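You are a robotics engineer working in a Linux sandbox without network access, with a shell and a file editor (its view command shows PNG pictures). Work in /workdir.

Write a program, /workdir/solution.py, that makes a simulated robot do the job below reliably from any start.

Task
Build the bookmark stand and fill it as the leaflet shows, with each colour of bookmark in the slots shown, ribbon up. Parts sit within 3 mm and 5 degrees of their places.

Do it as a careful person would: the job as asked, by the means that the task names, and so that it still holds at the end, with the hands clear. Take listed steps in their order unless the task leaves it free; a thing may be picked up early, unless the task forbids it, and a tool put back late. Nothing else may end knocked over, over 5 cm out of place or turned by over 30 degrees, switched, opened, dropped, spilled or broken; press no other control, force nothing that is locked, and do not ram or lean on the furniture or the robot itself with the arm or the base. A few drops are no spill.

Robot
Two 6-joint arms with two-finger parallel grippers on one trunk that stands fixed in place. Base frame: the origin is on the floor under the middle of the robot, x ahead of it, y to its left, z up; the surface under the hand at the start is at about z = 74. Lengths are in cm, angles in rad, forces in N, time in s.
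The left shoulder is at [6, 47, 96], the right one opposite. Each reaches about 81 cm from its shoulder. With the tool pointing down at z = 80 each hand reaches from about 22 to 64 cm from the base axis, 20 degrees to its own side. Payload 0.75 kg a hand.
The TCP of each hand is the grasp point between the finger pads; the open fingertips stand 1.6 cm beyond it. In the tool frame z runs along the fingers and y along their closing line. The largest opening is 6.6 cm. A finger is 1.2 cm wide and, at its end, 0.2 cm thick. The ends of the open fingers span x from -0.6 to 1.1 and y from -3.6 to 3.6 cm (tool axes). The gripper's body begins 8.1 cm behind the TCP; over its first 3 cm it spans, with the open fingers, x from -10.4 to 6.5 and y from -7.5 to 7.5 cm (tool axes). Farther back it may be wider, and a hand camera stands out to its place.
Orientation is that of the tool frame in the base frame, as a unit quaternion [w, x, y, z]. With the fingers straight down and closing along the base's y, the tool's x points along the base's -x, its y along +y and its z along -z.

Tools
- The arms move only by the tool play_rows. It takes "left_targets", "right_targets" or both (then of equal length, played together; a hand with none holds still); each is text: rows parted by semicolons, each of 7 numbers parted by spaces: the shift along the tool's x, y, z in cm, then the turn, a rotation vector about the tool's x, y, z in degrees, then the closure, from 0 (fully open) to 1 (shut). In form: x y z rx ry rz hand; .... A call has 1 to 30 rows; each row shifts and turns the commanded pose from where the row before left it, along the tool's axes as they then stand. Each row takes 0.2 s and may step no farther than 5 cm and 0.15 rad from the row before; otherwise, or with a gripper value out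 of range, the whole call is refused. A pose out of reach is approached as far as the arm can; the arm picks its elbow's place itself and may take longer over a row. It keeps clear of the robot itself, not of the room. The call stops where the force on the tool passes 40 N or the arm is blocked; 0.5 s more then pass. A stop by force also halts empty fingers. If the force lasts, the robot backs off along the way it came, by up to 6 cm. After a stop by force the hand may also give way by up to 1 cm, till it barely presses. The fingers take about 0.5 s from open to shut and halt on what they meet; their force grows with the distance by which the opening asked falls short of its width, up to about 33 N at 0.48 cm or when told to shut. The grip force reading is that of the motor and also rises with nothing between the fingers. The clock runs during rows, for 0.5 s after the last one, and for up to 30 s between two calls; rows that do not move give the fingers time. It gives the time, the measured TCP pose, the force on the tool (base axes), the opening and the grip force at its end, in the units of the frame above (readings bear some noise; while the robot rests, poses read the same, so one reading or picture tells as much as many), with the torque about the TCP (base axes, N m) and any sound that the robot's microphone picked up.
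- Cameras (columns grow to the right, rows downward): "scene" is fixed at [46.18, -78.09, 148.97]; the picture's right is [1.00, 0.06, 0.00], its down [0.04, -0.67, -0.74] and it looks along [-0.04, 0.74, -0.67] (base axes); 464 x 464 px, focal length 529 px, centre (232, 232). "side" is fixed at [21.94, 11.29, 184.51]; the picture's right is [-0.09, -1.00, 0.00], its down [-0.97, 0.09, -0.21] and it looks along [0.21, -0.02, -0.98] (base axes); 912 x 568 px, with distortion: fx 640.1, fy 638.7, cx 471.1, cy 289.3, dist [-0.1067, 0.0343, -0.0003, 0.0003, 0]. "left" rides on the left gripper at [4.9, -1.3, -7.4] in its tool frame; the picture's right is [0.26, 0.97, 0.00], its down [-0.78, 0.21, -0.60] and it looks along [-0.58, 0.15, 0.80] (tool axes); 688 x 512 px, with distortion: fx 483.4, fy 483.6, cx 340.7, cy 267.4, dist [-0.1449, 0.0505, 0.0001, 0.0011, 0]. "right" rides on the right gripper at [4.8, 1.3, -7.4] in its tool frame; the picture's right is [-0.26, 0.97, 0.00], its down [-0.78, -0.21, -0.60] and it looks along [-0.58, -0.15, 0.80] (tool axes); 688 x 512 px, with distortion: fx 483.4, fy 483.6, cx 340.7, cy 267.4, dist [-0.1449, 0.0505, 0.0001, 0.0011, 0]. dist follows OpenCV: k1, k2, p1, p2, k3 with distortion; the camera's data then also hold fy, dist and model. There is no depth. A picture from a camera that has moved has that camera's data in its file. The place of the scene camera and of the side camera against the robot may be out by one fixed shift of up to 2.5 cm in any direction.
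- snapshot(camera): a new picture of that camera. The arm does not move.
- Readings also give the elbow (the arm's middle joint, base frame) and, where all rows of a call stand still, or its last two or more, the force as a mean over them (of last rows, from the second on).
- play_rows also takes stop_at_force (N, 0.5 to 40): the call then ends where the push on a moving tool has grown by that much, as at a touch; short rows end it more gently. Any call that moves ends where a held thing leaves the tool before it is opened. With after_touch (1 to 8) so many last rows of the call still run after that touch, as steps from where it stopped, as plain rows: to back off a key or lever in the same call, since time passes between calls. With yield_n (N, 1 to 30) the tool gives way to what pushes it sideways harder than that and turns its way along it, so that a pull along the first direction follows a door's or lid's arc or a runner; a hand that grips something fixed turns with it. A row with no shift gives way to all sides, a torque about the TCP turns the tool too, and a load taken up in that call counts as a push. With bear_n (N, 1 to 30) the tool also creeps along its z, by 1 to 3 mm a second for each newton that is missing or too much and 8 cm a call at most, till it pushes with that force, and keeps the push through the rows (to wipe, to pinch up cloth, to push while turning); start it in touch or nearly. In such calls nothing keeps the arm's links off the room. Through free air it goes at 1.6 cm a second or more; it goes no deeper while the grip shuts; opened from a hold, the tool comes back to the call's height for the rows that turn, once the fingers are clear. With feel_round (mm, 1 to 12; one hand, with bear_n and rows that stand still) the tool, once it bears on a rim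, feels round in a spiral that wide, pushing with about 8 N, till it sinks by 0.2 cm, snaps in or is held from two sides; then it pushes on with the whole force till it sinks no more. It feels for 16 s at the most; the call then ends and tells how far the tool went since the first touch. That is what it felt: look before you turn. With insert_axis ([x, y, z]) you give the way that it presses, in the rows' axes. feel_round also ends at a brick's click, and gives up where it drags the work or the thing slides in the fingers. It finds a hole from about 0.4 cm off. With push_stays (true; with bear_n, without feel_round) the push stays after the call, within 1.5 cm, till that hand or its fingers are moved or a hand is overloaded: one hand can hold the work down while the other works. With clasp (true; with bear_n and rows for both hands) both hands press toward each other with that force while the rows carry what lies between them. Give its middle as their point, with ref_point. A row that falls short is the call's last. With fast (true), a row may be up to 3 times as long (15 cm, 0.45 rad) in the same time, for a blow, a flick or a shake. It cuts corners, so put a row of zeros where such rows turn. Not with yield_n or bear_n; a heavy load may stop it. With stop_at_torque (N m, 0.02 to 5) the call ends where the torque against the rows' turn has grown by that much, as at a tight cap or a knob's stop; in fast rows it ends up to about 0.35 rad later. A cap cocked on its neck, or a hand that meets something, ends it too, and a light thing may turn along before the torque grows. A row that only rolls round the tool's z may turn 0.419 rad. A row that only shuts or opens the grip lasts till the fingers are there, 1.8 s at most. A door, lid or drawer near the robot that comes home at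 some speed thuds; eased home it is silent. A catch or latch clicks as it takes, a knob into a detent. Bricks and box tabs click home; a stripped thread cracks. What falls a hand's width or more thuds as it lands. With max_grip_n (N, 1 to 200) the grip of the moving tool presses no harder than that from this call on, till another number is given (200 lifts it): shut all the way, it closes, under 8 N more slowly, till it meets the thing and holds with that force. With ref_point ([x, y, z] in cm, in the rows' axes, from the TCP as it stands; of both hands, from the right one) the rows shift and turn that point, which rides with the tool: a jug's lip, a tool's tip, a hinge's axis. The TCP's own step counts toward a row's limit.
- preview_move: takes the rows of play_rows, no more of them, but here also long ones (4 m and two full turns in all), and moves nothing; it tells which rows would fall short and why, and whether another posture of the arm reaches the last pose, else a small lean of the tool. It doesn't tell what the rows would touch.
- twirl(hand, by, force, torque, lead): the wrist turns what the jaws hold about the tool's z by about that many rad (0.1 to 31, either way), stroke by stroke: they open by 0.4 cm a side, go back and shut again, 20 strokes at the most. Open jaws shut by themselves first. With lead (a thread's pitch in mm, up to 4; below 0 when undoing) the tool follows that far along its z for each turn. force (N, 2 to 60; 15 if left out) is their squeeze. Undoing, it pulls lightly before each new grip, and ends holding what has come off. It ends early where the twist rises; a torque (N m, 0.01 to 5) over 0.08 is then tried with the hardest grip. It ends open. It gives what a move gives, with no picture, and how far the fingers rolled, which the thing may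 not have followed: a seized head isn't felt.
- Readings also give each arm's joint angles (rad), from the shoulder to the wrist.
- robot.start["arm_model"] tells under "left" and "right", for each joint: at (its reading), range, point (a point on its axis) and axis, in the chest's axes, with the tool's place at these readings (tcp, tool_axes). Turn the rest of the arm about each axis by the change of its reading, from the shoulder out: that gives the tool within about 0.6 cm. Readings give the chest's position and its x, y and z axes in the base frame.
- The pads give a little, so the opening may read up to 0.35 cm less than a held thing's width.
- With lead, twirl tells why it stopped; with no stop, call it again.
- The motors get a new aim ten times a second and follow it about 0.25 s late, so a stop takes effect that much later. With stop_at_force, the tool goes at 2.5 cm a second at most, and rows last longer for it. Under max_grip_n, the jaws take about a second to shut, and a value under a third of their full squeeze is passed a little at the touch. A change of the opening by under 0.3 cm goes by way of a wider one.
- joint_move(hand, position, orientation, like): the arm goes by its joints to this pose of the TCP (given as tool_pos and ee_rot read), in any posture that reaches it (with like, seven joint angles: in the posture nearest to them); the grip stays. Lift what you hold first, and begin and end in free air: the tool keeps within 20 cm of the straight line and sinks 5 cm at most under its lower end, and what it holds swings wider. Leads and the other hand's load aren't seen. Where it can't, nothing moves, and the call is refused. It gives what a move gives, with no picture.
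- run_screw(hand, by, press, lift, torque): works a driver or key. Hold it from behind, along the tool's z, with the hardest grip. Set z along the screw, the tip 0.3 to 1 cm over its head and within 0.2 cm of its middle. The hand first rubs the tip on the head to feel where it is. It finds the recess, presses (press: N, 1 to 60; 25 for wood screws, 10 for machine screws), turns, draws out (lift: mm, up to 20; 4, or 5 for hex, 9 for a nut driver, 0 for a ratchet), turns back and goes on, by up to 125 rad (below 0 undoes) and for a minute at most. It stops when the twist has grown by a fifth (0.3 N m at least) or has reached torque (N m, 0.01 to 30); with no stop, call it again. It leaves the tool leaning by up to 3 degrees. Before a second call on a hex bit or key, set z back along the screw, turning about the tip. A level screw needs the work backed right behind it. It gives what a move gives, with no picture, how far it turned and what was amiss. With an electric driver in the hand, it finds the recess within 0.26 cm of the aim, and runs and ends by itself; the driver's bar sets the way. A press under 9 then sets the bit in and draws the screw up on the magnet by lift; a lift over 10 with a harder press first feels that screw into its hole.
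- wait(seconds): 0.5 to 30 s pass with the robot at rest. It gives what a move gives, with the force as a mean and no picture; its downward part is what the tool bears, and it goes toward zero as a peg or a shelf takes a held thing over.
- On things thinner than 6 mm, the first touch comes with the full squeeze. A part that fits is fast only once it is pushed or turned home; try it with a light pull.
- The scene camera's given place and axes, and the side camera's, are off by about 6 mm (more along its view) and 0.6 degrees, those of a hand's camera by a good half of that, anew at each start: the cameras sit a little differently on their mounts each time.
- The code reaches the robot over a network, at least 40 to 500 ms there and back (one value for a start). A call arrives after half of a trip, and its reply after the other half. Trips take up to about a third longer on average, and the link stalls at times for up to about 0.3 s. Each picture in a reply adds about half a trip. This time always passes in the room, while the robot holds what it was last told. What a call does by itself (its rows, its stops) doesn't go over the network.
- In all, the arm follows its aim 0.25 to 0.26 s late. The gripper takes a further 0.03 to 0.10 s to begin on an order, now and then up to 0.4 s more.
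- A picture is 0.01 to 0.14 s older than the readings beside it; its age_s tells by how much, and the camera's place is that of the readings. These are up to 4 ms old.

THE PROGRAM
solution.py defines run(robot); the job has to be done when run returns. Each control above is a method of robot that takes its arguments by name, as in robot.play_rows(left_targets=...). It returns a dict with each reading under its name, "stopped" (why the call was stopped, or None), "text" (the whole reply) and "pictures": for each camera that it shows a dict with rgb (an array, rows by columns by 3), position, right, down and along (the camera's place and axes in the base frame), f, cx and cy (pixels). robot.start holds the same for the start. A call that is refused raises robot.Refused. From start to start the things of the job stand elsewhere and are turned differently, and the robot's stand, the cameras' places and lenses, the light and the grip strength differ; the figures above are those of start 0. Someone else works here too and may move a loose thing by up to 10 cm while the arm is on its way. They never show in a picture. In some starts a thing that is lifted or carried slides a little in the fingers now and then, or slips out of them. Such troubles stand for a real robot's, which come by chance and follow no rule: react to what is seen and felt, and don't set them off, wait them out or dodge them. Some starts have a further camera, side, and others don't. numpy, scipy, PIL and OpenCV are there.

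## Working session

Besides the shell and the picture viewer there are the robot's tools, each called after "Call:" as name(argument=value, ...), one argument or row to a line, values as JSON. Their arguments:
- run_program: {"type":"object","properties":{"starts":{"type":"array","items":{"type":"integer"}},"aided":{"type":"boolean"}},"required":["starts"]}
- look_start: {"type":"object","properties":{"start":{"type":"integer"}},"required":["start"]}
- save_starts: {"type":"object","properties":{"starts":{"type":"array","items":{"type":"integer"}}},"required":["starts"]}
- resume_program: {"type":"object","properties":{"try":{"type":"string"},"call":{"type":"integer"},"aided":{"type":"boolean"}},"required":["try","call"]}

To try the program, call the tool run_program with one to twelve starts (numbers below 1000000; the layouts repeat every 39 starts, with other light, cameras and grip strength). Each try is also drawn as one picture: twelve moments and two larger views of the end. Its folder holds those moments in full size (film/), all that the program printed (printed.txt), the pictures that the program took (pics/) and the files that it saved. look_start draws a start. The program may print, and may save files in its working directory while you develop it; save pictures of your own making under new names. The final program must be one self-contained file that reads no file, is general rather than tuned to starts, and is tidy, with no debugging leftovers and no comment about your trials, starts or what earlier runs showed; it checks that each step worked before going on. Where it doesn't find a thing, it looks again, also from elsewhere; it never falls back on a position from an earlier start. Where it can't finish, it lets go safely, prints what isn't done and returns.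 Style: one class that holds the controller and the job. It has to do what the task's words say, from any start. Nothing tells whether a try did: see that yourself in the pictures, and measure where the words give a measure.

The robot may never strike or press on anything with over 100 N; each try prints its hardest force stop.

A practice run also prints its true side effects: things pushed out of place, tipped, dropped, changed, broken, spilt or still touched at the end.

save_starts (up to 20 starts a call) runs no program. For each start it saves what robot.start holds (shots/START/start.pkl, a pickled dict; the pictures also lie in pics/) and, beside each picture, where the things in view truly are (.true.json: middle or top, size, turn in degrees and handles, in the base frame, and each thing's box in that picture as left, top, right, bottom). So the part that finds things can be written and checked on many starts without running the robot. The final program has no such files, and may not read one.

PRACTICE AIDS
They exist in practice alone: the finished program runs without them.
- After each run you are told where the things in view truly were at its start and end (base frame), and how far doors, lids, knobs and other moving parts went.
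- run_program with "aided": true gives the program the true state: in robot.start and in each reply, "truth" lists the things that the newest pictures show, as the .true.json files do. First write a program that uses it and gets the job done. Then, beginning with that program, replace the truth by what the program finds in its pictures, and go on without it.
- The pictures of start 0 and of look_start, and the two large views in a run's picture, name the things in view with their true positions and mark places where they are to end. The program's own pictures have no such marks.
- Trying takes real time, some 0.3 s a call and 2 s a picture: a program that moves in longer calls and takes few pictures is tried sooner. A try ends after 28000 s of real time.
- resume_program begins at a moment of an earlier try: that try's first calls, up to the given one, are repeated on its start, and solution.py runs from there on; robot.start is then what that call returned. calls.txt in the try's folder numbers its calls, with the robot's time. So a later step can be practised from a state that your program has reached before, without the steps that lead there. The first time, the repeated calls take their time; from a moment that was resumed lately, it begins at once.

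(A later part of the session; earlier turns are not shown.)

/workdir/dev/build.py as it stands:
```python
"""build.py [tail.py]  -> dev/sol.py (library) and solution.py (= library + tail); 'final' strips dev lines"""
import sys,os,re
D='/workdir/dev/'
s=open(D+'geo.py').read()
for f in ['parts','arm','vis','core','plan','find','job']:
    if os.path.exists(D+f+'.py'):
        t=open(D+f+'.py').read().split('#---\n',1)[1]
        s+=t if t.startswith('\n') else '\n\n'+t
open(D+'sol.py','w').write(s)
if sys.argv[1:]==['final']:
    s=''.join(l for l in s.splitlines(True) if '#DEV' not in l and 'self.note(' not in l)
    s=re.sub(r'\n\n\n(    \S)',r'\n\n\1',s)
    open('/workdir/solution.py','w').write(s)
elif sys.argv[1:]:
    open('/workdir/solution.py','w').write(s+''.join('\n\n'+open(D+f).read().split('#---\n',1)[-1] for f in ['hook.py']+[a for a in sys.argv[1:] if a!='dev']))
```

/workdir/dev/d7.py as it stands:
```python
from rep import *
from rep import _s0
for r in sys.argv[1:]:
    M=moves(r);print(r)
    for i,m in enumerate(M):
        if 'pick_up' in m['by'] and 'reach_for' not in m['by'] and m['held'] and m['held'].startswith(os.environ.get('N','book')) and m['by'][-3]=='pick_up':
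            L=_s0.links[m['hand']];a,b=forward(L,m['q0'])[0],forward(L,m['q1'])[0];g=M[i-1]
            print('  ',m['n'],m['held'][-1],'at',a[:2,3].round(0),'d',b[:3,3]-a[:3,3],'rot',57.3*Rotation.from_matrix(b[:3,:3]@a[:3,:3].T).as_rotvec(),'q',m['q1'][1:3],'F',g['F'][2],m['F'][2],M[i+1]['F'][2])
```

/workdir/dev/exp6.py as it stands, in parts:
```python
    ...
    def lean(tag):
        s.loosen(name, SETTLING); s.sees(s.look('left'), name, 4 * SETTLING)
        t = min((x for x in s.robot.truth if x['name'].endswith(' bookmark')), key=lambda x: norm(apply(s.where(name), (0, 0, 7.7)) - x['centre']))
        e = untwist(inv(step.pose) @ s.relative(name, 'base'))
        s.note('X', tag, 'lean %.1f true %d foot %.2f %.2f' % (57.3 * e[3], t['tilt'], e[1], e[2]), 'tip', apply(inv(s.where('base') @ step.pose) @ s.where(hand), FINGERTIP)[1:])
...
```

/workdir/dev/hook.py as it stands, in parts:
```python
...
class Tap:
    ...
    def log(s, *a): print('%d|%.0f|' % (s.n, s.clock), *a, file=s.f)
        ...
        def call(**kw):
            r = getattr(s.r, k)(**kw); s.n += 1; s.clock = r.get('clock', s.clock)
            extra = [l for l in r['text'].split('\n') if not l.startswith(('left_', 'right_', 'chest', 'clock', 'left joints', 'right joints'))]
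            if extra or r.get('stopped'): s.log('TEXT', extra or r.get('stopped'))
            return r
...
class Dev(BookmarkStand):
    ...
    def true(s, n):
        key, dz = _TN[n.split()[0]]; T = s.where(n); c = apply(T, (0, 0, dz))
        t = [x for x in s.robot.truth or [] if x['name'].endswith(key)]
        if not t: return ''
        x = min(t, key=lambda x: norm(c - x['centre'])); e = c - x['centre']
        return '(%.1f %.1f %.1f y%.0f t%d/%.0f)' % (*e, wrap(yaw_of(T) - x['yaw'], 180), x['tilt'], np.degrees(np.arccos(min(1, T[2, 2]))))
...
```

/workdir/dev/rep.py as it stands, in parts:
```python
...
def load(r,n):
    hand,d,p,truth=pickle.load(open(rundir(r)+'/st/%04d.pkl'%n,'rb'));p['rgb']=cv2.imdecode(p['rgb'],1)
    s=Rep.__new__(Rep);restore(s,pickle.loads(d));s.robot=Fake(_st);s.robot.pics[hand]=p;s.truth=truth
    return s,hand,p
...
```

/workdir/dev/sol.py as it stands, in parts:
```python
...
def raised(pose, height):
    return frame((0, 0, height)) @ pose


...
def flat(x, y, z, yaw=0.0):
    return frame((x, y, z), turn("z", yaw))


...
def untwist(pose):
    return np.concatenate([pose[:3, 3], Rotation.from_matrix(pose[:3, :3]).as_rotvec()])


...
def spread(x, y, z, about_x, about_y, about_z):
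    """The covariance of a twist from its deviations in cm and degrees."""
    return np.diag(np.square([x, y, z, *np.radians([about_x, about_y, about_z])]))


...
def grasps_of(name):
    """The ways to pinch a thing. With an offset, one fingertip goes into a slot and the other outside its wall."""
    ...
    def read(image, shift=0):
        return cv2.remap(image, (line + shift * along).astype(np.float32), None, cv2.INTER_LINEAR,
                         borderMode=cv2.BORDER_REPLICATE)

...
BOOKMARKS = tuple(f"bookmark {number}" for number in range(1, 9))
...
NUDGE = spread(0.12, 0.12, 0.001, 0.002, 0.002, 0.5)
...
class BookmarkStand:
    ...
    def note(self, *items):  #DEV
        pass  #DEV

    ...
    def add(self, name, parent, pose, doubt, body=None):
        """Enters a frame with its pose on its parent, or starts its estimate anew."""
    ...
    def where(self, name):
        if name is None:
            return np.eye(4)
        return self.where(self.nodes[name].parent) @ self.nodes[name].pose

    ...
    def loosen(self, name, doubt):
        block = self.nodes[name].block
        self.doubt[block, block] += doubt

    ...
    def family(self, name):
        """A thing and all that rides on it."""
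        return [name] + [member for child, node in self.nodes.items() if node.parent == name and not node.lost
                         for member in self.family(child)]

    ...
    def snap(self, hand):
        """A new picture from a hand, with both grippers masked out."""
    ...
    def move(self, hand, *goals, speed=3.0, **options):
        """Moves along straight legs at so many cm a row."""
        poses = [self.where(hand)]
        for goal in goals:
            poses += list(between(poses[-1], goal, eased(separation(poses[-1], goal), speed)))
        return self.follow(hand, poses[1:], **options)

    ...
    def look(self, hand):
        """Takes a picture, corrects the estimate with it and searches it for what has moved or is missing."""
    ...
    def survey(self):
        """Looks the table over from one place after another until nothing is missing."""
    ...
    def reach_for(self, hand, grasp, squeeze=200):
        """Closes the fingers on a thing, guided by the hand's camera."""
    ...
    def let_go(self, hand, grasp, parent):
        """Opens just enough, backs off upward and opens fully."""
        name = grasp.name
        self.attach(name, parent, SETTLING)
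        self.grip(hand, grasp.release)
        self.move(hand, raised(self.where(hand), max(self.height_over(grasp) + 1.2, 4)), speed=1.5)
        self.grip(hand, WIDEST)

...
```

```bash
cd /workdir/dev
cat > exp7.py <<'E'
#---
def finish(s):
    h = 'right'; names = s.family('holder')[1:]
    for rep in range(3):
        for name in (names[0], names[1]):
            for f in (200, 3):
                g = [g for g in grasps_of(name) if g.tilt == -25 and (s.where(name) @ g.tool)[1, 0] > 0][0]
                s.reach_for(h, g); P = s.where(h); H = s.where('holder')
                s.move(h, raised(P, 1.9), speed=1.0, max_grip_n=f); F = s.reading['right_contact_force'][2]; dz = (s.where(h) - P)[:3, 3]; w = s.reading['right_opening'], s.reading['right_finger_force']
                s.snap(h); t = [x for x in s.robot.truth if x['name'].endswith('holder')]; n = s.robot.n; b = s.true(name)
                s.move(h, P, speed=.6, learn=False); s.let_go(h, g, 'holder'); s.loosen('holder', 9 * NUDGE)
                s.add(name, 'holder', flat((BOOKMARKS.index(name) % 4 - 1.5) * 5.8, 9 * (BOOKMARKS.index(name) // 4) - 4.5, 1.0), spread(0.08, 0.06, 0.03, 1.5, 0.4, 0.8))
                s.look(h); s.survey()
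                s.note('X', n, name[-1], f, w, F, dz, t and (t[0]['centre'][2], t[0]['tilt']), b, untwist(inv(H) @ s.where('holder'))[[0, 1, 5]] * (1, 1, 57))
Dev.finish = finish
E
cat resume.txt; OMP_NUM_THREADS=1 python3 build.py exp7.py; OMP_NUM_THREADS=1 python3 d7.py 020_46 020_49 020_51 020_50 | cut -c1-200
```

```text
/workdir/runs/020_start46/st/step394.state
020_46
   299 7 at [ 50. -20.] d [-0.06  0.05  3.62] rot [ 0.14  0.16 -0.19] q [ 0.8  -0.71] F -0.9 -3.2 2.8
   325 5 at [ 52. -32.] d [-0.01  0.04  3.69] rot [ 0.03 -0.1   0.1 ] q [ 0.55 -0.29] F -0.4 -3.6 -3.8
   350 8 at [ 49. -15.] d [ 0.04 -0.03  3.71] rot [ 0.01 -0.24 -0.16] q [ 0.74 -0.65] F 0.6 -3.4 -3.5
   375 6 at [ 51. -26.] d [ 0.11 -0.08  3.26] rot [-0.44  0.09  0.29] q [ 0.57 -0.34] F -0.1 -4.0 -3.5
   399 1 at [ 61. -33.] d [-0.01  0.01  2.84] rot [-0.36  0.45 -0.01] q [ 0.87 -0.82] F 0.4 -6.6 1.3
020_49
   260 7 at [ 50. -28.] d [0.04 0.05 3.49] rot [ 0.21 -0.15  0.15] q [ 0.6  -0.38] F 0.2 -3.9 2.3
   285 5 at [ 50. -40.] d [0.   0.01 3.33] rot [-0.08  0.29 -0.34] q [ 0.42 -0.09] F -0.5 -4.3 -4.0
   310 8 at [ 49. -23.] d [-0.03  0.05  3.29] rot [ 0.18 -0.   -0.22] q [ 0.58 -0.37] F -0.3 -3.7 -4.3
   338 6 at [ 50. -34.] d [-0.05  0.04  3.4 ] rot [-0.05  0.11 -0.21] q [ 0.47 -0.18] F -0.1 -4.6 -3.0
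   365 1 at [ 59. -39.] d [-0.03  0.07  2.99] rot [ 0.14  0.3  -0.04] q [ 0.85 -0.77] F 0.5 -5.9 -5.1
020_51
   250 7 at [ 44. -23.] d [0.08 0.05 3.56] rot [ 0.06 -0.1  -0.01] q [ 0.49 -0.21] F 0.1 -3.1 1.6
   275 5 at [ 44. -35.] d [-0.03 -0.01  3.54] rot [ 0.05 -0.12  0.13] q [0.27 0.12] F 0.0 -4.1 -3.3
   302 8 at [ 43. -18.] d [-0.14 -0.02  3.37] rot [-0.06  0.46  0.18] q [ 0.53 -0.28] F -0.4 -3.0 -3.4
   328 6 at [ 44. -29.] d [0.08 0.02 3.63] rot [ 0.22 -0.47  0.32] q [0.34 0.01] F -0.2 -3.7 -3.8
   421 1 at [ 53. -35.] d [0.03 0.02 3.55] rot [ 0.08 -0.01  0.18] q [ 0.65 -0.43] F -0.2 -3.1 2.2
   445 3 at [ 52. -23.] d [0.02 0.07 3.21] rot [ 0.01  0.24 -0.06] q [ 0.74 -0.63] F 0.7 -3.0 -2.6
   471 2 at [ 53. -30.] d [ 0.01 -0.01  3.18] rot [-0.2   0.38  0.02] q [ 0.67 -0.51] F 0.8 -7.2 1.3
020_50
   234 2 at [ 44. -25.] d [-0.05 -0.04  3.64] rot [-0.11  0.03  0.22] q [0.29 0.11] F -1.0 -3.7 1.6
   259 4 at [ 44. -36.] d [-0.11 -0.06  3.15] rot [-0.17  0.2   0.11] q [0.2  0.23] F 0.5 -3.7 -4.2
   285 1 at [ 44. -19.] d [ 0.03 -0.01  3.23] rot [-0.21  0.16  0.1 ] q [ 0.37 -0.02] F 0.0 -5.2 -4.3
   310 3 at [ 44. -31.] d [-0.11  0.03  3.48] rot [0.14 0.12 0.3 ] q [0.24 0.17] F 1.1 -4.5 -3.7
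   340 8 at [ 53. -37.] d [-0.09  0.02  3.37] rot [0.04 0.51 0.3 ] q [ 0.48 -0.14] F -0.1 -4.9 2.7
   366 6 at [ 53. -25.] d [-0.03 -0.06  3.55] rot [-0.05 -0.12 -0.4 ] q [ 0.51 -0.24] F -0.2 -4.2 -3.5
   391 7 at [ 54. -31.] d [-0.18 -0.14  3.03] rot [-0.51  0.88  0.32] q [ 0.55 -0.31] F -1.5 -7.0 3.4
   435 5 at [50.  4.] d [-0.2  -0.02  2.46] rot [-0.38  0.29  0.18] q [ 1.03 -1.05] F 1.2 0.7 2.3
```

Call:
resume_program(
  try="020_start46",
  call=394,
  aided=true,
)

```text
start 46: the program ran to its end; ended at 916 s after 152 calls; force stops 0; side effects: none; picture: runs/022_start46/film.png
truly, at the start (base frame, cm): bookmark stand base middle [48.6, 5.7, 74.7], turned -140.0 degrees; stepped side middle [63.9, 44.7, 80.1], turned -90.0 degrees; stepped side middle [63.9, 30.3, 80.1], turned -90.0 degrees; slotted rail middle [46.3, 36.4, 75.9], turned 77.0 degrees; slotted rail middle [33.4, 42.5, 75.1], turned -69.0 degrees; pink sign middle [55.3, 37.5, 76.8], turned -90.0 degrees; blue back board middle [59.5, 37.5, 77.6], turned -90.0 degrees; green bookmark middle [59.4, -26.3, 82.7], turned -83.0 degrees; pink bookmark middle [51.3, -33.2, 82.7], turned -83.0 degrees; yellow bookmark middle [48.7, -16.0, 82.7], turned -83.0 degrees; blue bookmark middle [58.4, -20.6, 82.7], turned -83.0 degrees; yellow bookmark middle [60.2, -32.1, 82.7], turned -83.0 degrees; blue bookmark middle [50.5, -27.5, 82.7], turned -83.0 degrees; green bookmark middle [49.8, -21.7, 82.7], turned -83.0 degrees; pink bookmark middle [58.0, -14.8, 82.7], turned -83.0 degrees; wood parts board middle [54.5, 37.5, 75.9], turned -90.0 degrees
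truly, at the end (base frame, cm): bookmark stand base middle [29.8, 3.5, 74.7], turned -92.0 degrees; stepped side middle [29.4, -7.6, 77.7], turned -2.0 degrees; stepped side middle [30.1, 14.8, 77.7], turned -2.0 degrees; slotted rail middle [33.2, 3.5, 80.5], turned -92.0 degrees; slotted rail middle [27.6, 3.7, 77.3], turned -92.0 degrees; pink sign middle [24.4, 3.7, 77.6], turned -92.0 degrees; blue back board middle [35.2, 3.4, 81.4], turned -92.0 degrees; green bookmark middle [59.6, -26.8, 82.7], turned -83.0 degrees; pink bookmark middle [27.7, 6.3, 84.6], turned 87.0 degrees; yellow bookmark middle [28.1, 1.1, 84.6], turned -92.0 degrees; blue bookmark middle [58.7, -20.9, 82.7], turned -83.0 degrees; yellow bookmark middle [60.3, -32.5, 82.7], turned -83.0 degrees; blue bookmark middle [27.3, -4.0, 84.6], turned 87.0 degrees; green bookmark middle [28.4, 11.4, 84.6], turned 88.0 degrees; pink bookmark middle [58.2, -15.2, 82.7], turned -83.0 degrees; bookmark holder middle [54.6, -24.4, 75.6], turned -83.0 degrees
```

```bash
cd /workdir/dev && ./lg 022_46 " X \|Trouble\|Error"
```

```text
12 X 7 1 200 (.18, 25.0) -4.4 [.06 -.01 1.85] (75.6, 0) (-.0 -.2 -.0 y-0 t2/2) [-.07 -.1 .12]
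24 X 19 1 3 (.29, 4.5) -3.7 [.1 .02 1.92] (75.6, 0) (.0 -.1 .2 y-0 t1/0) [.01 -.01 .02]
36 X 31 2 200 (.22, 25.2) -7.0 [-.19 -.14 1.06] (76.5, 1) (-.1 -.1 .0 y0 t2/3) [-.33 -.04 -.29]
48 X 43 2 3 (.29, 4.2) -3.5 [-.05 .04 1.82] (75.6, 0) (.1 -.1 .0 y-1 t1/0) [.02 .01 -.05]
60 X 55 1 200 (.18, 24.8) -4.3 [-.05 .05 2.] (75.6, 0) (-.1 -.1 .1 y-0 t1/0) [-.04 .01 .04]
72 X 67 1 3 (.29, 4.5) -4.0 [-.06 .01 1.8] (75.6, 0) (-.1 -.1 -.0 y-1 t1/1) [-.01 .05 -0.]
85 X 80 2 200 (.18, 25.2) -4.0 [-.07 .02 1.76] (75.6, 0) (.0 -.1 -.0 y-0 t1/0) [.04 -.06 -.05]
100 X 95 2 3 (.29, 4.8) -4.4 [-.19 .1 1.58] (75.6, 0) (-.2 -.1 -.0 y0 t0/1) [-.01 -.02 .09]
112 X 107 1 200 (.18, 24.6) -4.0 [-.11 .02 1.74] (75.6, 0) (-.1 .0 -.0 y-0 t1/0) [-.02 0. -.02]
124 X 119 1 3 (.29, 4.1) -3.9 [-.04 .01 1.88] (75.6, 0) (-.1 .0 -.0 y-0 t1/0) [-.02 -.05 -.04]
137 X 132 2 200 (.18, 25.4) -4.5 [0. 0. 1.9] (75.6, 0) (-.1 -.1 -.1 y-0 t1/1) [.01 .01 -.01]
152 X 147 2 3 (.29, 4.4) -4.0 [-.07 .03 1.75] (75.6, 0) (-.0 -.0 .1 y-0 t0/1) [-.03 -.02 -.07]
```

```bash
cd /workdir/dev
cat d3.py d8.py; cat > d9.py <<'E'
import sys,glob,pickle,numpy as np,re
r=sys.argv[1];d=glob.glob('/workdir/runs/'+r.replace('_','_start'))[0]
clock={int(m[0]):m[1] for m in re.findall(r'^(\d+)\|(\d+)\|',open(d+'/log.txt').read(),re.M)}
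for f in sorted(glob.glob(d+'/st/*.pkl')):
    n=int(f[-8:-4])
    if n<int(sys.argv[2]): continue
    T=pickle.load(open(f,'rb'))[3]; R=[t for t in T if t['name'].endswith('slotted rail')]
    if len(R)==2: rails=sorted(R,key=lambda t:t['centre'][0])
    elif 'rails' not in dir(): continue
    out=['    .']*8
    for t in T:
        if t['name'].endswith(' bookmark'):
            for k,q in enumerate(rails):
                a=np.radians(q['yaw']%180);u=np.array([np.cos(a),np.sin(a)]);e=np.array(t['centre'][:2])-q['centre'][:2];al=e@u;ac=e@(u[1],-u[0])
                if abs(ac)<1.5 and abs(al)<10: out[4*k+int(round(al/5.1+1.5))]='%2d%+3.0f'%(t['tilt'],10*ac)
    print(n,clock.get(n),'|'.join(out))
E
python3 d9.py 020_47 235 | awk 'NR%2==0' | head -90
```

```text
from rep import *
r=sys.argv[1]
for n in nums(r):
    t=pickle.load(open(rundir(r)+'/st/%04d.pkl'%n,'rb'))
    if t[0]!='left': continue
    b=sorted([(round(x['centre'][0]/5.6),-x['centre'][1],x['tilt'],x['centre'][0]) for x in t[3] or [] if x['name'].endswith(' bookmark') and x['centre'][0]<40])
    s=' '.join('%d(%.1f)'%(x[2],x[3]) for x in b)
    if b and s!=globals().get('last'): print(n,s)
    last=s
import glob,re,sys,numpy as np
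def arr(l): return np.array(re.search(r'\[([^\]]*)\]',l).group(1).split(),float)
for f in sorted(sum((glob.glob('/workdir/runs/%s_*/log.txt'%r) for r in sys.argv[1:]),[])):
    prev=None;N=[];out=[]
    for l in open(f):
        if '| nudge' in l: N.append([float(x) for x in l.split()[4:]])
        if '| leans' in l:
            a=arr(l)
            for n in N:
                i=np.argmin(abs(prev-n[0])+9*(np.arange(8)>=last if (last:=globals().get('lasti',9)) else 0)) if len(n)<5 else int(n[4]);lasti=i
                out.append('%d:%.1f p%.2f>%.1f'%(i,abs(prev[i]),n[2],-a[i]*np.sign(prev[i])))
            prev=a;N=[];lasti=9
    if out: print(f[14:25],' | '.join(out))
239 403     .|    .|    .| 3 +3|    .|    .|    .|    .
249 429     .|    .| 0 +0| 3 +3|    .|    .|    .|    .
252 432     .|    .| 0 +0| 3 +3|    .|    .|    .|    .
256 436     .|    .| 0 +0| 3 +3|    .|    .|    .|    .
262 443     .|    .| 2 +2| 3 +4|    .|    .|    .|    .
272 467     .| 0 -1| 2 +2| 3 +4|    .|    .|    .|    .
275 470     .| 0 +1| 2 +2| 3 +4|    .|    .|    .|    .
280 475     .| 0 +1| 2 +2| 3 +4|    .|    .|    .|    .
286 483     .| 1 +1| 2 +2| 3 +4|    .|    .|    .|    .
296 508  0 +0| 1 +1| 2 +2| 3 +4|    .|    .|    .|    .
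299 512  1 +1| 1 +1| 2 +2| 3 +4|    .|    .|    .|    .
303 516  1 -0| 0 -0| 2 +2| 3 +4|    .|    .|    .|    .
307 521  2 +3| 0 +1| 2 +3| 3 +4|    .|    .|    .|    .
313 528  3 +4| 0 +1| 2 +3| 3 +4|    .|    .|    .|    .
319 536  3 +4| 0 +1| 2 +3| 3 +4|    .|    .|    .|    .
327 547  1 +0| 0 +1| 5 +6| 5 +6|    .|    .|    .|    .
330 550  0 +1| 0 +1| 5 +6| 5 +6|    .|    .|    .|    .
334 555  0 +1| 0 +1| 5 +6| 5 +6|    .|    .|    .|    .
340 565  1 +1| 0 +1| 5 +6| 5 +6|    .|    .|    .|    .
349 587  1 +1| 0 +1| 5 +6| 5 +6|    .|    .|    .| 1 +1
352 589  1 +1| 0 +1| 5 +6| 5 +6|    .|    .|    .| 0 +0
357 596  1 +1| 0 +1| 5 +6| 5 +6|    .|    .|    .| 0 +1
363 603  1 +2| 0 +1| 5 +6| 5 +6|    .|    .|    .| 0 +1
374 627  1 +2| 0 +1| 5 +6| 5 +6|    .|    .| 0 +4| 0 +1
377 630  1 +2| 0 +1| 5 +6| 5 +6|    .|    .| 1 +0| 0 +1
384 638  1 +2| 0 +1| 5 +6| 5 +6|    .|    .| 0 +0| 0 +0
390 646  1 +2| 0 +1| 5 +6| 5 +6|    .|    .| 5 +5| 0 +0
400 670  1 +2| 0 +1| 5 +6| 5 +6|    .| 0-12| 5 +5| 0 +0
403 672  1 +2| 0 +1| 5 +6| 5 +6|    .| 0 +1| 5 +5| 0 +0
408 677  1 +2| 0 +1| 5 +6| 5 +6|    .| 0 +1| 5 +5| 0 +0
414 684  1 +2| 0 +1| 5 +6| 5 +6|    .| 2 +3| 5 +5| 0 +0
418 691  1 +2| 0 +1| 5 +6| 5 +6|    .| 2 +3| 5 +5| 0 +0
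427 712  1 +2| 0 +1| 5 +6| 5 +6| 0 +3| 2 +3| 5 +5| 0 +0
430 715  1 +2| 0 +1| 5 +6| 5 +6| 0 -0| 2 +3| 5 +5| 0 +0
434 721  1 +2| 0 +1| 5 +6| 5 +6| 0 +1| 2 +3| 5 +6| 0 +0
440 729  1 +2| 0 +1| 5 +6| 5 +6| 0 -0| 2 +3| 5 +6| 0 +0
449 754  1 +2| 0 +1| 5 +6| 5 +6| 0 -0| 2 +3| 5 +6| 0 +0
469 785  1 +2| 0 +1| 3 +3| 5 +6| 0 -0| 2 -2| 2 -3| 0 +0
485 809  1 +2| 0 +1| 1 -1| 2 -2| 0 -0| 2 -2| 2 -3| 0 +0
496 836  1 +2| 0 +1| 1 -1| 2 -2| 0 -0| 1 -0| 2 -3| 0 +0
516 870  1 +2| 0 +1| 1 -1| 2 -1| 0 -0| 3 +5| 1 +2| 0 +0
524 887  1 +2| 0 +1| 1 -1| 4 -5| 0 -0| 3 +5| 1 +2| 0 +0
543 923  1 +2| 0 +1| 1 -1| 2 -1| 0 -0| 5 +6| 1 +2| 0 +0
551 942  1 +2| 0 +1| 1 -1| 3 +4| 0 -0| 5 +6| 1 +2| 0 +0
569 977  1 +2| 0 +1| 1 -1| 1 +2| 0 -0| 3 -3| 1 +2| 0 +0
```

```bash
cd /workdir/dev
python3 d9.py 020_50 500 | head -40; ./lg 020_50 | awk '$1>=540 && $1<=640' | cut -c1-170 | head -40
```

```text
502 833  2 +3| 3 -4| 2 +4| 2 +4| 1 +1| 2 -2|    .| 9 +6
505 843  2 +3| 3 -4| 2 +4| 2 +4| 1 +1| 2 -2|    .| 9 +6
511 858  2 +3| 3 -4| 2 +4| 2 +4| 2 +1| 2 -2|    .| 9 +6
520 872  3 +3| 3 -4| 2 +4| 2 +4| 3 -4| 1 -1|    .| 9 +6
528 884  1 +2| 3 -4| 2 +4| 2 +4| 3 -4| 4 +4|    .| 9 +6
536 897  3 -4| 2 -2| 2 +4| 2 +4| 3 -4| 4 +4|    .| 9 +6
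545 910  3 -4| 2 +3| 2 +2| 2 +4| 3 -4| 4 +5|    .| 9 +6
557 930  3 -4| 2 +3| 2 -2| 1 +2| 3 -4| 4 +5|    .| 9 +6
562 938  3 -4| 2 +4| 2 -2| 3 -3| 3 -4| 4 +5|    .| 9 +6
565 947  3 -4| 2 +4| 2 -2| 3 -3| 3 -4| 4 +5|    .| 9 +6
571 962  3 -4| 2 +4| 2 -3| 3 -3| 1 -1| 4 +5|    .| 9 +6
582 978  3 -4| 2 +4| 2 -3| 3 -3| 4 +4| 2 +2|    .| 9 +6
590 991  2 -2| 3 +4| 2 -3| 3 -3| 4 +4| 2 -3|    .| 8 +6
598 1003  2 +3| 2 +2| 2 -3| 3 -3| 4 +4| 2 -3|    .| 8 +6
606 1015  2 +3| 3 -3| 2 -1| 3 -3| 4 +4| 2 -3|    .| 8 +6
614 1033  2 +2| 3 -5| 1 +2| 4 -5| 2 -3| 5 +5|    .| 8 +6
619 1047  3 +3| 3 -5| 2 +2| 4 -5|11+13|11+13|    .|12+14
625 1063  3 -5| 3 -5| 2 +2| 4 -5|    .|    .|    .|    .
636 1084  3 -5| 3 -5| 2 +2| 4 -5|    .|    .|    .|    .
649 1112  3 -5| 3 -5| 2 +2| 4 -5|    .|    .|    .|    .
661 1136  5 -6| 5 -6| 2 -2| 5 -5|    .|    .|    .|    .
675 1170     .|    .|    .|    .|    .|    .|    .|    .
685 1199     .|    .|    .|    .| 6 +7|15 +7|    .|10 +7
546 nudge bookmark 4 2.174 -.319 -.089 -.073
558 nudge bookmark 2 2.055 -.363 -.104 -.456
565 leans [-3.03 -2.46 2.64 -3.02 .09 .12 3.14 -2.37]
572 nudge bookmark 5 -2.369 -.498 -.124 .131
583 nudge bookmark 7 3.131 -.265 -.016 .156
591 nudge bookmark 3 -2.416 -.353 -.035 .262
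599 nudge bookmark 1 2.572 -.342 -.042 -.091
607 nudge bookmark 4 -2.647 -5.031 -4.226 -.033
615 nudge bookmark 2 -3.036 -4.782 -3.935 -.01
619 leans [-3.04 -2.65 2.57 -2.42 .09 .12 3.14 3.33]
626 nudge bookmark 5 3.334 -12.567 -11.626 .072
635 TEXT ['right hand out of reach, approached as far as the arm can: row 10 (row 10: joint 6 at its end (1 is at the shoulder); short by .5 cm and .017 rad)']
637 nudge bookmark 7 3.137 -1.726 -1.178 .929
```

```bash
cd /workdir/dev
cat d6.py; OMP_NUM_THREADS=1 python3 d6.py 020 015 017 018 019 | cut -c1-200 | head -50
```

```text
import glob,re,sys,numpy as np
np.set_printoptions(precision=2,suppress=True,linewidth=200)
def arr(l): return np.array(re.search(r'\[([^\]]*)\]',l).group(1).split(),float)
R={}
for f in sorted(sum((glob.glob('/workdir/runs/%s_*/log.txt'%r) for r in sys.argv[1:]),[])):
    for l in open(f):
        m=re.search(r'\| grasp (\w+).*\] (-?\d+) (\S+) (\S+)',l)
        if m: kind=m.group(1)+('*' if arr(l)[1] else '')+(' lean' if float(m.group(4))>1 else '')
        if '| in hand' in l: R.setdefault(kind,[]).append(arr(l))
for k,v in R.items():
    v=np.array(v);print(k,len(v),'median',np.median(v,0),'mad',1.48*np.median(abs(v-np.median(v,0)),0),'max',abs(v).max(0))
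side 14 median [ 0.03  0.    0.   -0.19  0.03  0.01] mad [0.1  0.   0.13 0.15 0.26 0.14] max [0.26 0.02 0.37 0.7  4.19 0.25]
side lean 6 median [ 0.01 -0.01 -0.06 -0.66  0.01  0.13] mad [0.07 0.01 0.24 0.09 0.17 0.1 ] max [0.17 0.02 0.28 0.74 0.49 0.29]
back 10 median [-0.04  0.02  0.01 -0.08  0.15  0.13] mad [0.09 0.01 0.11 0.26 0.3  0.14] max [0.19 0.03 0.3  0.33 0.78 0.36]
rail* 9 median [-0.05  0.01 -0.07  0.28  0.04  0.06] mad [0.16 0.01 0.21 0.38 0.18 0.09] max [0.19 0.04 0.26 1.06 2.03 0.13]
rail 9 median [ 0.04  0.02 -0.05  0.2  -0.07 -0.02] mad [0.06 0.01 0.1  0.53 0.19 0.07] max [0.19 0.03 0.33 0.92 0.34 0.18]
sign 9 median [-0.11  0.01 -0.02 -0.16  0.1   0.15] mad [0.12 0.01 0.21 0.1  0.16 0.1 ] max [0.29 0.02 0.66 0.23 0.88 0.3 ]
bookmark 75 median [ 0.01 -0.02  0.06 -0.09 -0.06  0.27] mad [0.13 0.04 0.22 0.22 0.34 0.36] max [0.8  0.19 0.83 0.77 2.56 0.92]
bookmark lean 1 median [-0.18 -0.02  0.16 -0.02  0.04 -1.32] mad [0. 0. 0. 0. 0. 0.] max [0.18 0.02 0.16 0.02 0.04 1.32]
```

```bash
cd /workdir/dev
awk -F'|' '$1>=296 && $1<=317' ../runs/020_start47/log.txt | grep -v " cand " | sed -E 's/(SEE .) .*(!?bm3 [^;]*).*/\1 \2/' | tr -s ' ' | cut -c1-170
```

```text
296|508| SEE l bm3 0.76/0.62/0.69/85/1.6(-0.7 0.2 0.2 y1 t0/0)
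297|508| SEE r !base 0.86/0.57/0.30/18/0.7(-0.5 0.1 0.0 y-0 t0/0); !holder 0.32/0.26/0.82/140/1.3(-0.5 0.1 -0.0 y-1 t0/0); side 1 0.73/0.63/0.54/112/0.6(-0.4 0.1 0.0 y1 t
297|508| refit holder [ 0.01 0.25 0.04 -0.07 0.18 1.17] 0.41 0.343
297|508| SEE r holder 0.41/0.34/0.82/144/0.3(-0.2 0.1 -0.0 y0 t0/0)
297|508| in hand [-0.08 0.13 0.24 0.46 -0.07 0.83]
299|512| SEE l bm3 0.33/0.32/0.47/86/0.7(-0.6 0.2 0.2 y2 t1/0)
299|512| refit bookmark 3 [ 0.22 0.07 0.28 0.03 -0.23 0.27] 0.806 0.679
299|512| SEE l bm3 0.82/0.68/0.61/84/0.5(-0.5 0.0 0.5 y2 t1/0)
300|512| SEE r !holder 0.32/0.23/0.85/115/0.5(-0.3 0.1 -0.0 y0 t0/0); side 1 0.77/0.65/0.64/97/0.8(-0.4 0.1 0.0 y1 t0/0); rail 1 0.98/0.77/0.72/81/0.5(-0.5 -0.0 0.1 y-0 t
300|512| refit holder [-0.03 -0.18 0. -0.07 0.07 -0.08] 0.458 0.386
300|512| SEE r holder 0.46/0.39/0.84/118/0.1(-0.4 0.1 -0.0 y0 t0/0)
300|512| hover [0.13 0.26 2.52 0.13 0.27 2.53] [0.05 0.06 0.06 0.3 0.26 0.55]
301|514| settled [ 0.04 -0.02 1.93 0.04 -0.01 1.94]
302|516| entry 1.5 [-0.01 0.04 1.1 -0.01 0.05 1.1 ] [1.2, 0.5, 2.7]
303|516| SEE l bm3 0.72/0.32/0.55/69/0.2(-0.5 -0.0 0.5 y1 t1/0)
303|516| seen [-0.02 0.05 1.12 -0.02 0.07 1.11]
304|518| down [-0.41 0.28 0.51 -0.41 0.28 0.45] [0.9, 0.6, 12.3]
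305|518| SEE l bm3 0.77/0.39/0.59/65/1.5(-0.4 -0.1 0.5 y1 t1/1)
305|518| seen [0.09 0.26 0.44 0.08 0.28 0.51]
306|521| down [-0.33 0.6 0.42 -0.34 0.59 0.36] [0.0, -0.6, 15.9]
307|521| SEE l bm3 0.76/0.59/0.65/64/2.2(-0.3 -0.1 0.4 y1 t2/2)
307|521| seen [0.23 0.57 0.29 0.22 0.56 0.44]
311|526| SEE l bm3 0.63/0.47/0.72/119/1.6(-0.3 -0.0 0.2 y-1 t3/2)
311|526| PLACED blue bookmark of the front row [ 0.27 0.47 0.17 -0.59 -2.06 -0.32]
313|528| SEE l bm3 0.68/0.59/0.63/119/0.8(-0.5 0.0 0.2 y-0 t3/2)
313|528| PLACED blue bookmark of the front row [ 0.18 0.45 0.14 0.23 -1.86 -0.22]
315|531| SEE l bm3 0.56/0.45/0.79/78/1.3(-0.3 0.0 0.2 y-1 t3/3)
315|531| PLACED blue bookmark of the front row [ 0.16 0.27 0.14 -2.14 -1.46 -0.38]
315|531| TROUBLE the blue bookmark of the front row does not sit in its place
317|534| grasp bookmark 3 0.0 [ 0. 0. 12.2] -10 -89.218 0.0
```

```bash
cd /workdir/dev
for s in 46 47 48 49 50 51; do ./lg 020_$s " down \|STEP" | awk -v s=$s '/STEP/{l=$3" "$4;n=0} / down /{n++; printf "%s %s %s#%d z=%s,%s F=%s; ", s,$1,l,n,$5,$8,$11} END{print ""}' | tr -d '[]' | sed "s/$s //g; s/ bookmark//g"; done
```

```text
122 right side#1 z=.11,.13 F=-3.1; 145 left side#1 z=-.1,-.1 F=6.7; 173 back board#1 z=-.03,-.07 F=5.5; 205 back rail#1 z=.1,-.02 F=9.0; 233 front rail#1 z=-.06,-.02 F=5.0; 267 sign #1 z=.07,.15 F=7.7; 269 sign #2 z=.19,.38 F=10.9; 284 sign #3 z=.01,.19 F=5.0; 286 sign #4 z=0.,.15 F=11.0; 312 green#1 z=-.05,-.05 F=2.6; 339 pink#1 z=-.09,-.07 F=2.7; 365 yellow#1 z=.01,.02 F=10.6; 389 blue#1 z=.14,.12 F=5.1; 425 yellow#1 z=-3.57,-3.48 F=-1.4; 
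49 right side#1 z=.08,.07 F=-3.9; 71 left side#1 z=.02,.03 F=7.0; 99 back board#1 z=-.07,-.09 F=4.9; 134 back rail#1 z=-.02,-.03 F=6.8; 176 front rail#1 z=-.05,-.03 F=4.9; 207 sign #1 z=-.01,-.09 F=4.2; 234 green#1 z=.12,.08 F=5.6; 257 pink#1 z=.14,.11 F=8.6; 281 yellow#1 z=.07,.06 F=5.9; 304 blue#1 z=.51,.45 F=12.3; 306 blue#2 z=.42,.36 F=15.9; 333 blue#3 z=-.02,-.04 F=7.8; 356 yellow#1 z=.14,.14 F=2.5; 358 yellow#2 z=.26,.23 F=4.4; 385 blue#1 z=.07,.05 F=2.8; 409 green#1 z=-.23,-.24 F=5.8; 433 pink#1 z=.05,.04 F=5.4; 
57 right side#1 z=.07,.07 F=3.2; 81 left side#1 z=.04,0. F=4.0; 108 back board#1 z=-.05,.03 F=4.2; 150 back rail#1 z=-.02,.14 F=4.3; 177 front rail#1 z=.03,.12 F=6.2; 179 front rail#2 z=.04,.25 F=11.0; 207 sign #1 z=.02,-.09 F=3.6; 232 green#1 z=-.01,-.04 F=3.0; 259 pink#1 z=-.03,-.04 F=7.5; 284 yellow#1 z=-.06,-.07 F=5.7; 308 blue#1 z=.09,.1 F=6.7; 331 yellow#1 z=.03,.06 F=5.9; 363 blue#1 z=-.17,-.18 F=.2; 387 green#1 z=-.02,-.04 F=7.7; 411 pink#1 z=.06,.04 F=2.9; 
80 right side#1 z=.01,-.01 F=3.0; 116 left side#1 z=-.01,-.05 F=5.9; 157 back board#1 z=-.01,-.01 F=5.7; 190 back rail#1 z=-.02,.05 F=3.3; 220 front rail#1 z=-.06,-.01 F=5.5; 2sign #1 z=-.07,-.14 F=4.6; 274 green#1 z=-.12,-.12 F=3.4; 299 pink#1 z=-.05,-.06 F=7.6; 327 yellow#1 z=-.07,-.06 F=4.2; 353 blue#1 z=.25,.24 F=10.0; 393 yellow#1 z=-.55,-.59 F=4.9; 396 yellow#2 z=-2.53,-2.69 F=2.4; 
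68 right side#1 z=.01,.02 F=5.7; 93 left side#1 z=-.01,-.03 F=10.8; 122 back board#1 z=-.02,-.08 F=5.5; 153 back rail#1 z=-.02,0. F=-1.9; 182 front rail#1 z=.01,-.04 F=3.6; 222 sign #1 z=-.09,-.02 F=4.0; 249 green#1 z=.07,.04 F=8.2; 275 pink#1 z=.05,.04 F=3.1; 300 yellow#1 z=.04,.01 F=6.3; 330 blue#1 z=-.01,-.03 F=2.4; 354 yellow#1 z=.25,.2 F=5.1; 356 yellow#2 z=.24,.16 F=8.5; 381 blue#1 z=-.06,-.07 F=8.5; 406 green#1 z=1.03,.94 F=13.5; 408 green#2 z=1.02,.89 F=14.0; 418 green#3 z=.06,.05 F=2.1; 448 pink#1 z=.02,-0. F=5.8; 
69 right side#1 z=.05,.06 F=6.3; 92 left side#1 z=.03,.08 F=5.8; 123 back board#1 z=-.08,-.04 F=6.2; 156 back rail#1 z=.05,.03 F=-3.9; 198 front rail#1 z=0.,.14 F=4.1; 240 sign #1 z=.08,.06 F=7.7; 264 green#1 z=-0.,-.01 F=5.8; 291 pink#1 z=.12,.09 F=9.3; 317 yellow#1 z=-.04,-.03 F=4.8; 410 blue#1 z=-.06,-.11 F=3.8; 434 yellow#1 z=.17,.13 F=6.7; 460 blue#1 z=.12,.08 F=3.9; 514 green#1 z=-1.3,-1.21 F=2.1; 
```

```bash
cd /workdir/dev
cat > d10.py <<'E'
import glob,re,sys,collections
C=collections.Counter()
for f in sorted(sum((glob.glob('/workdir/runs/%s_*/log.txt'%r) for r in sys.argv[1:]),[])):
    held=None;R={};out=[]
    for l in open(f):
        m=re.search(r'\| grasp (side \d|rail \d|sign|back board|bookmark \d)',l)
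        if m: name=m.group(1).replace('bookmark ','bm');held=None
        if '| width' in l and 'name' in dir(): held=name
        if 'PLACED' in l or 'TROUBLE' in l or '| slide' in l: held=None
        m=re.match(r'(\d+)\|\d+\| SEE (.)',l)
        if m and held and m.group(2)==('l' if held.startswith('bm') else 'r'):
            k=re.search(r'(!?)'+held+r' ([\d./]+)',l);b=re.findall(r'(!?)(?:base|side \d|rail \d|sign|back board) [\d.]+/[\d.]+/[\d.]+/(\d+)',l)
            n=int(m.group(1))
            if k or n not in R: R[n]=(held,'none' if not k else 'bad' if k.group(1) else 'good',k and k.group(2),R[n][3] if n in R else sum(int(x[1]) for x in b if not x[0]))
    for n,v in R.items():
        C[v[0][:2],v[1]]+=1
        if v[1]!='good' or v[3]<60: out.append('%d %s %s %s %d'%(n,*v))
    print(f[14:25],'; '.join(out)[:900]);name=None;del name
print(sorted(C.items()))
E
python3 d10.py 020
```

```text
020_start46 404 bm1 bad 0.08/0.10/0.06/80/0.5 0; 407 bm1 bad 0.07/0.12/0.13/53/1.1 0; 413 bm1 bad 0.25/0.24/0.44/93/1.4 343; 415 bm1 bad 0.37/0.25/0.19/84/0.7 350; 421 bm1 bad 0.25/0.26/0.19/64/1.8 72; 426 bm1 none None 0; 430 bm1 none None 0; 432 bm1 none None 0; 434 bm1 none None 0
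020_start47 400 bm7 none None 330; 403 bm7 none None 303; 408 bm7 none None 303; 410 bm7 none None 354; 414 bm7 none None 364
020_start48 
020_start49 45 rail 2 none None 50; 47 rail 2 none None 59; 371 bm1 bad 0.22/0.21/0.19/83/1.1 0; 374 bm1 good 0.85/0.47/0.54/76/0.3 0; 382 bm1 bad 0.20/0.21/0.02/59/0.5 41; 384 bm1 bad 0.26/0.24/0.01/60/0.8 347; 386 bm1 bad 0.20/0.18/0.05/64/1.3 241; 392 bm1 bad 0.15/0.19/0.08/51/0.5 281; 397 bm1 none None 0; 401 bm1 none None 0; 404 bm1 none None 0; 407 bm1 none None 0
020_start50 
020_start51 487 bm2 bad 0.47/0.30/0.50/37/0.7 0; 489 bm2 bad 0.40/0.38/0.34/72/2.5 0; 491 bm2 bad 0.22/0.21/0.23/52/1.3 0; 497 bm2 bad 0.22/0.24/0.16/51/1.0 0; 499 bm2 bad 0.20/0.20/0.14/51/0.9 0; 503 bm2 bad 0.14/0.14/0.76/60/1.2 0; 509 bm2 none None 0; 515 bm2 bad 0.37/0.18/0.18/52/1.9 0; 519 bm2 none None 0; 522 bm2 none None 0
[(('ba', 'good'), 39), (('bm', 'bad'), 17), (('bm', 'good'), 228), (('bm', 'none'), 16), (('ra', 'good'), 78), (('ra', 'none'), 2), (('si', 'good'), 134)]
```

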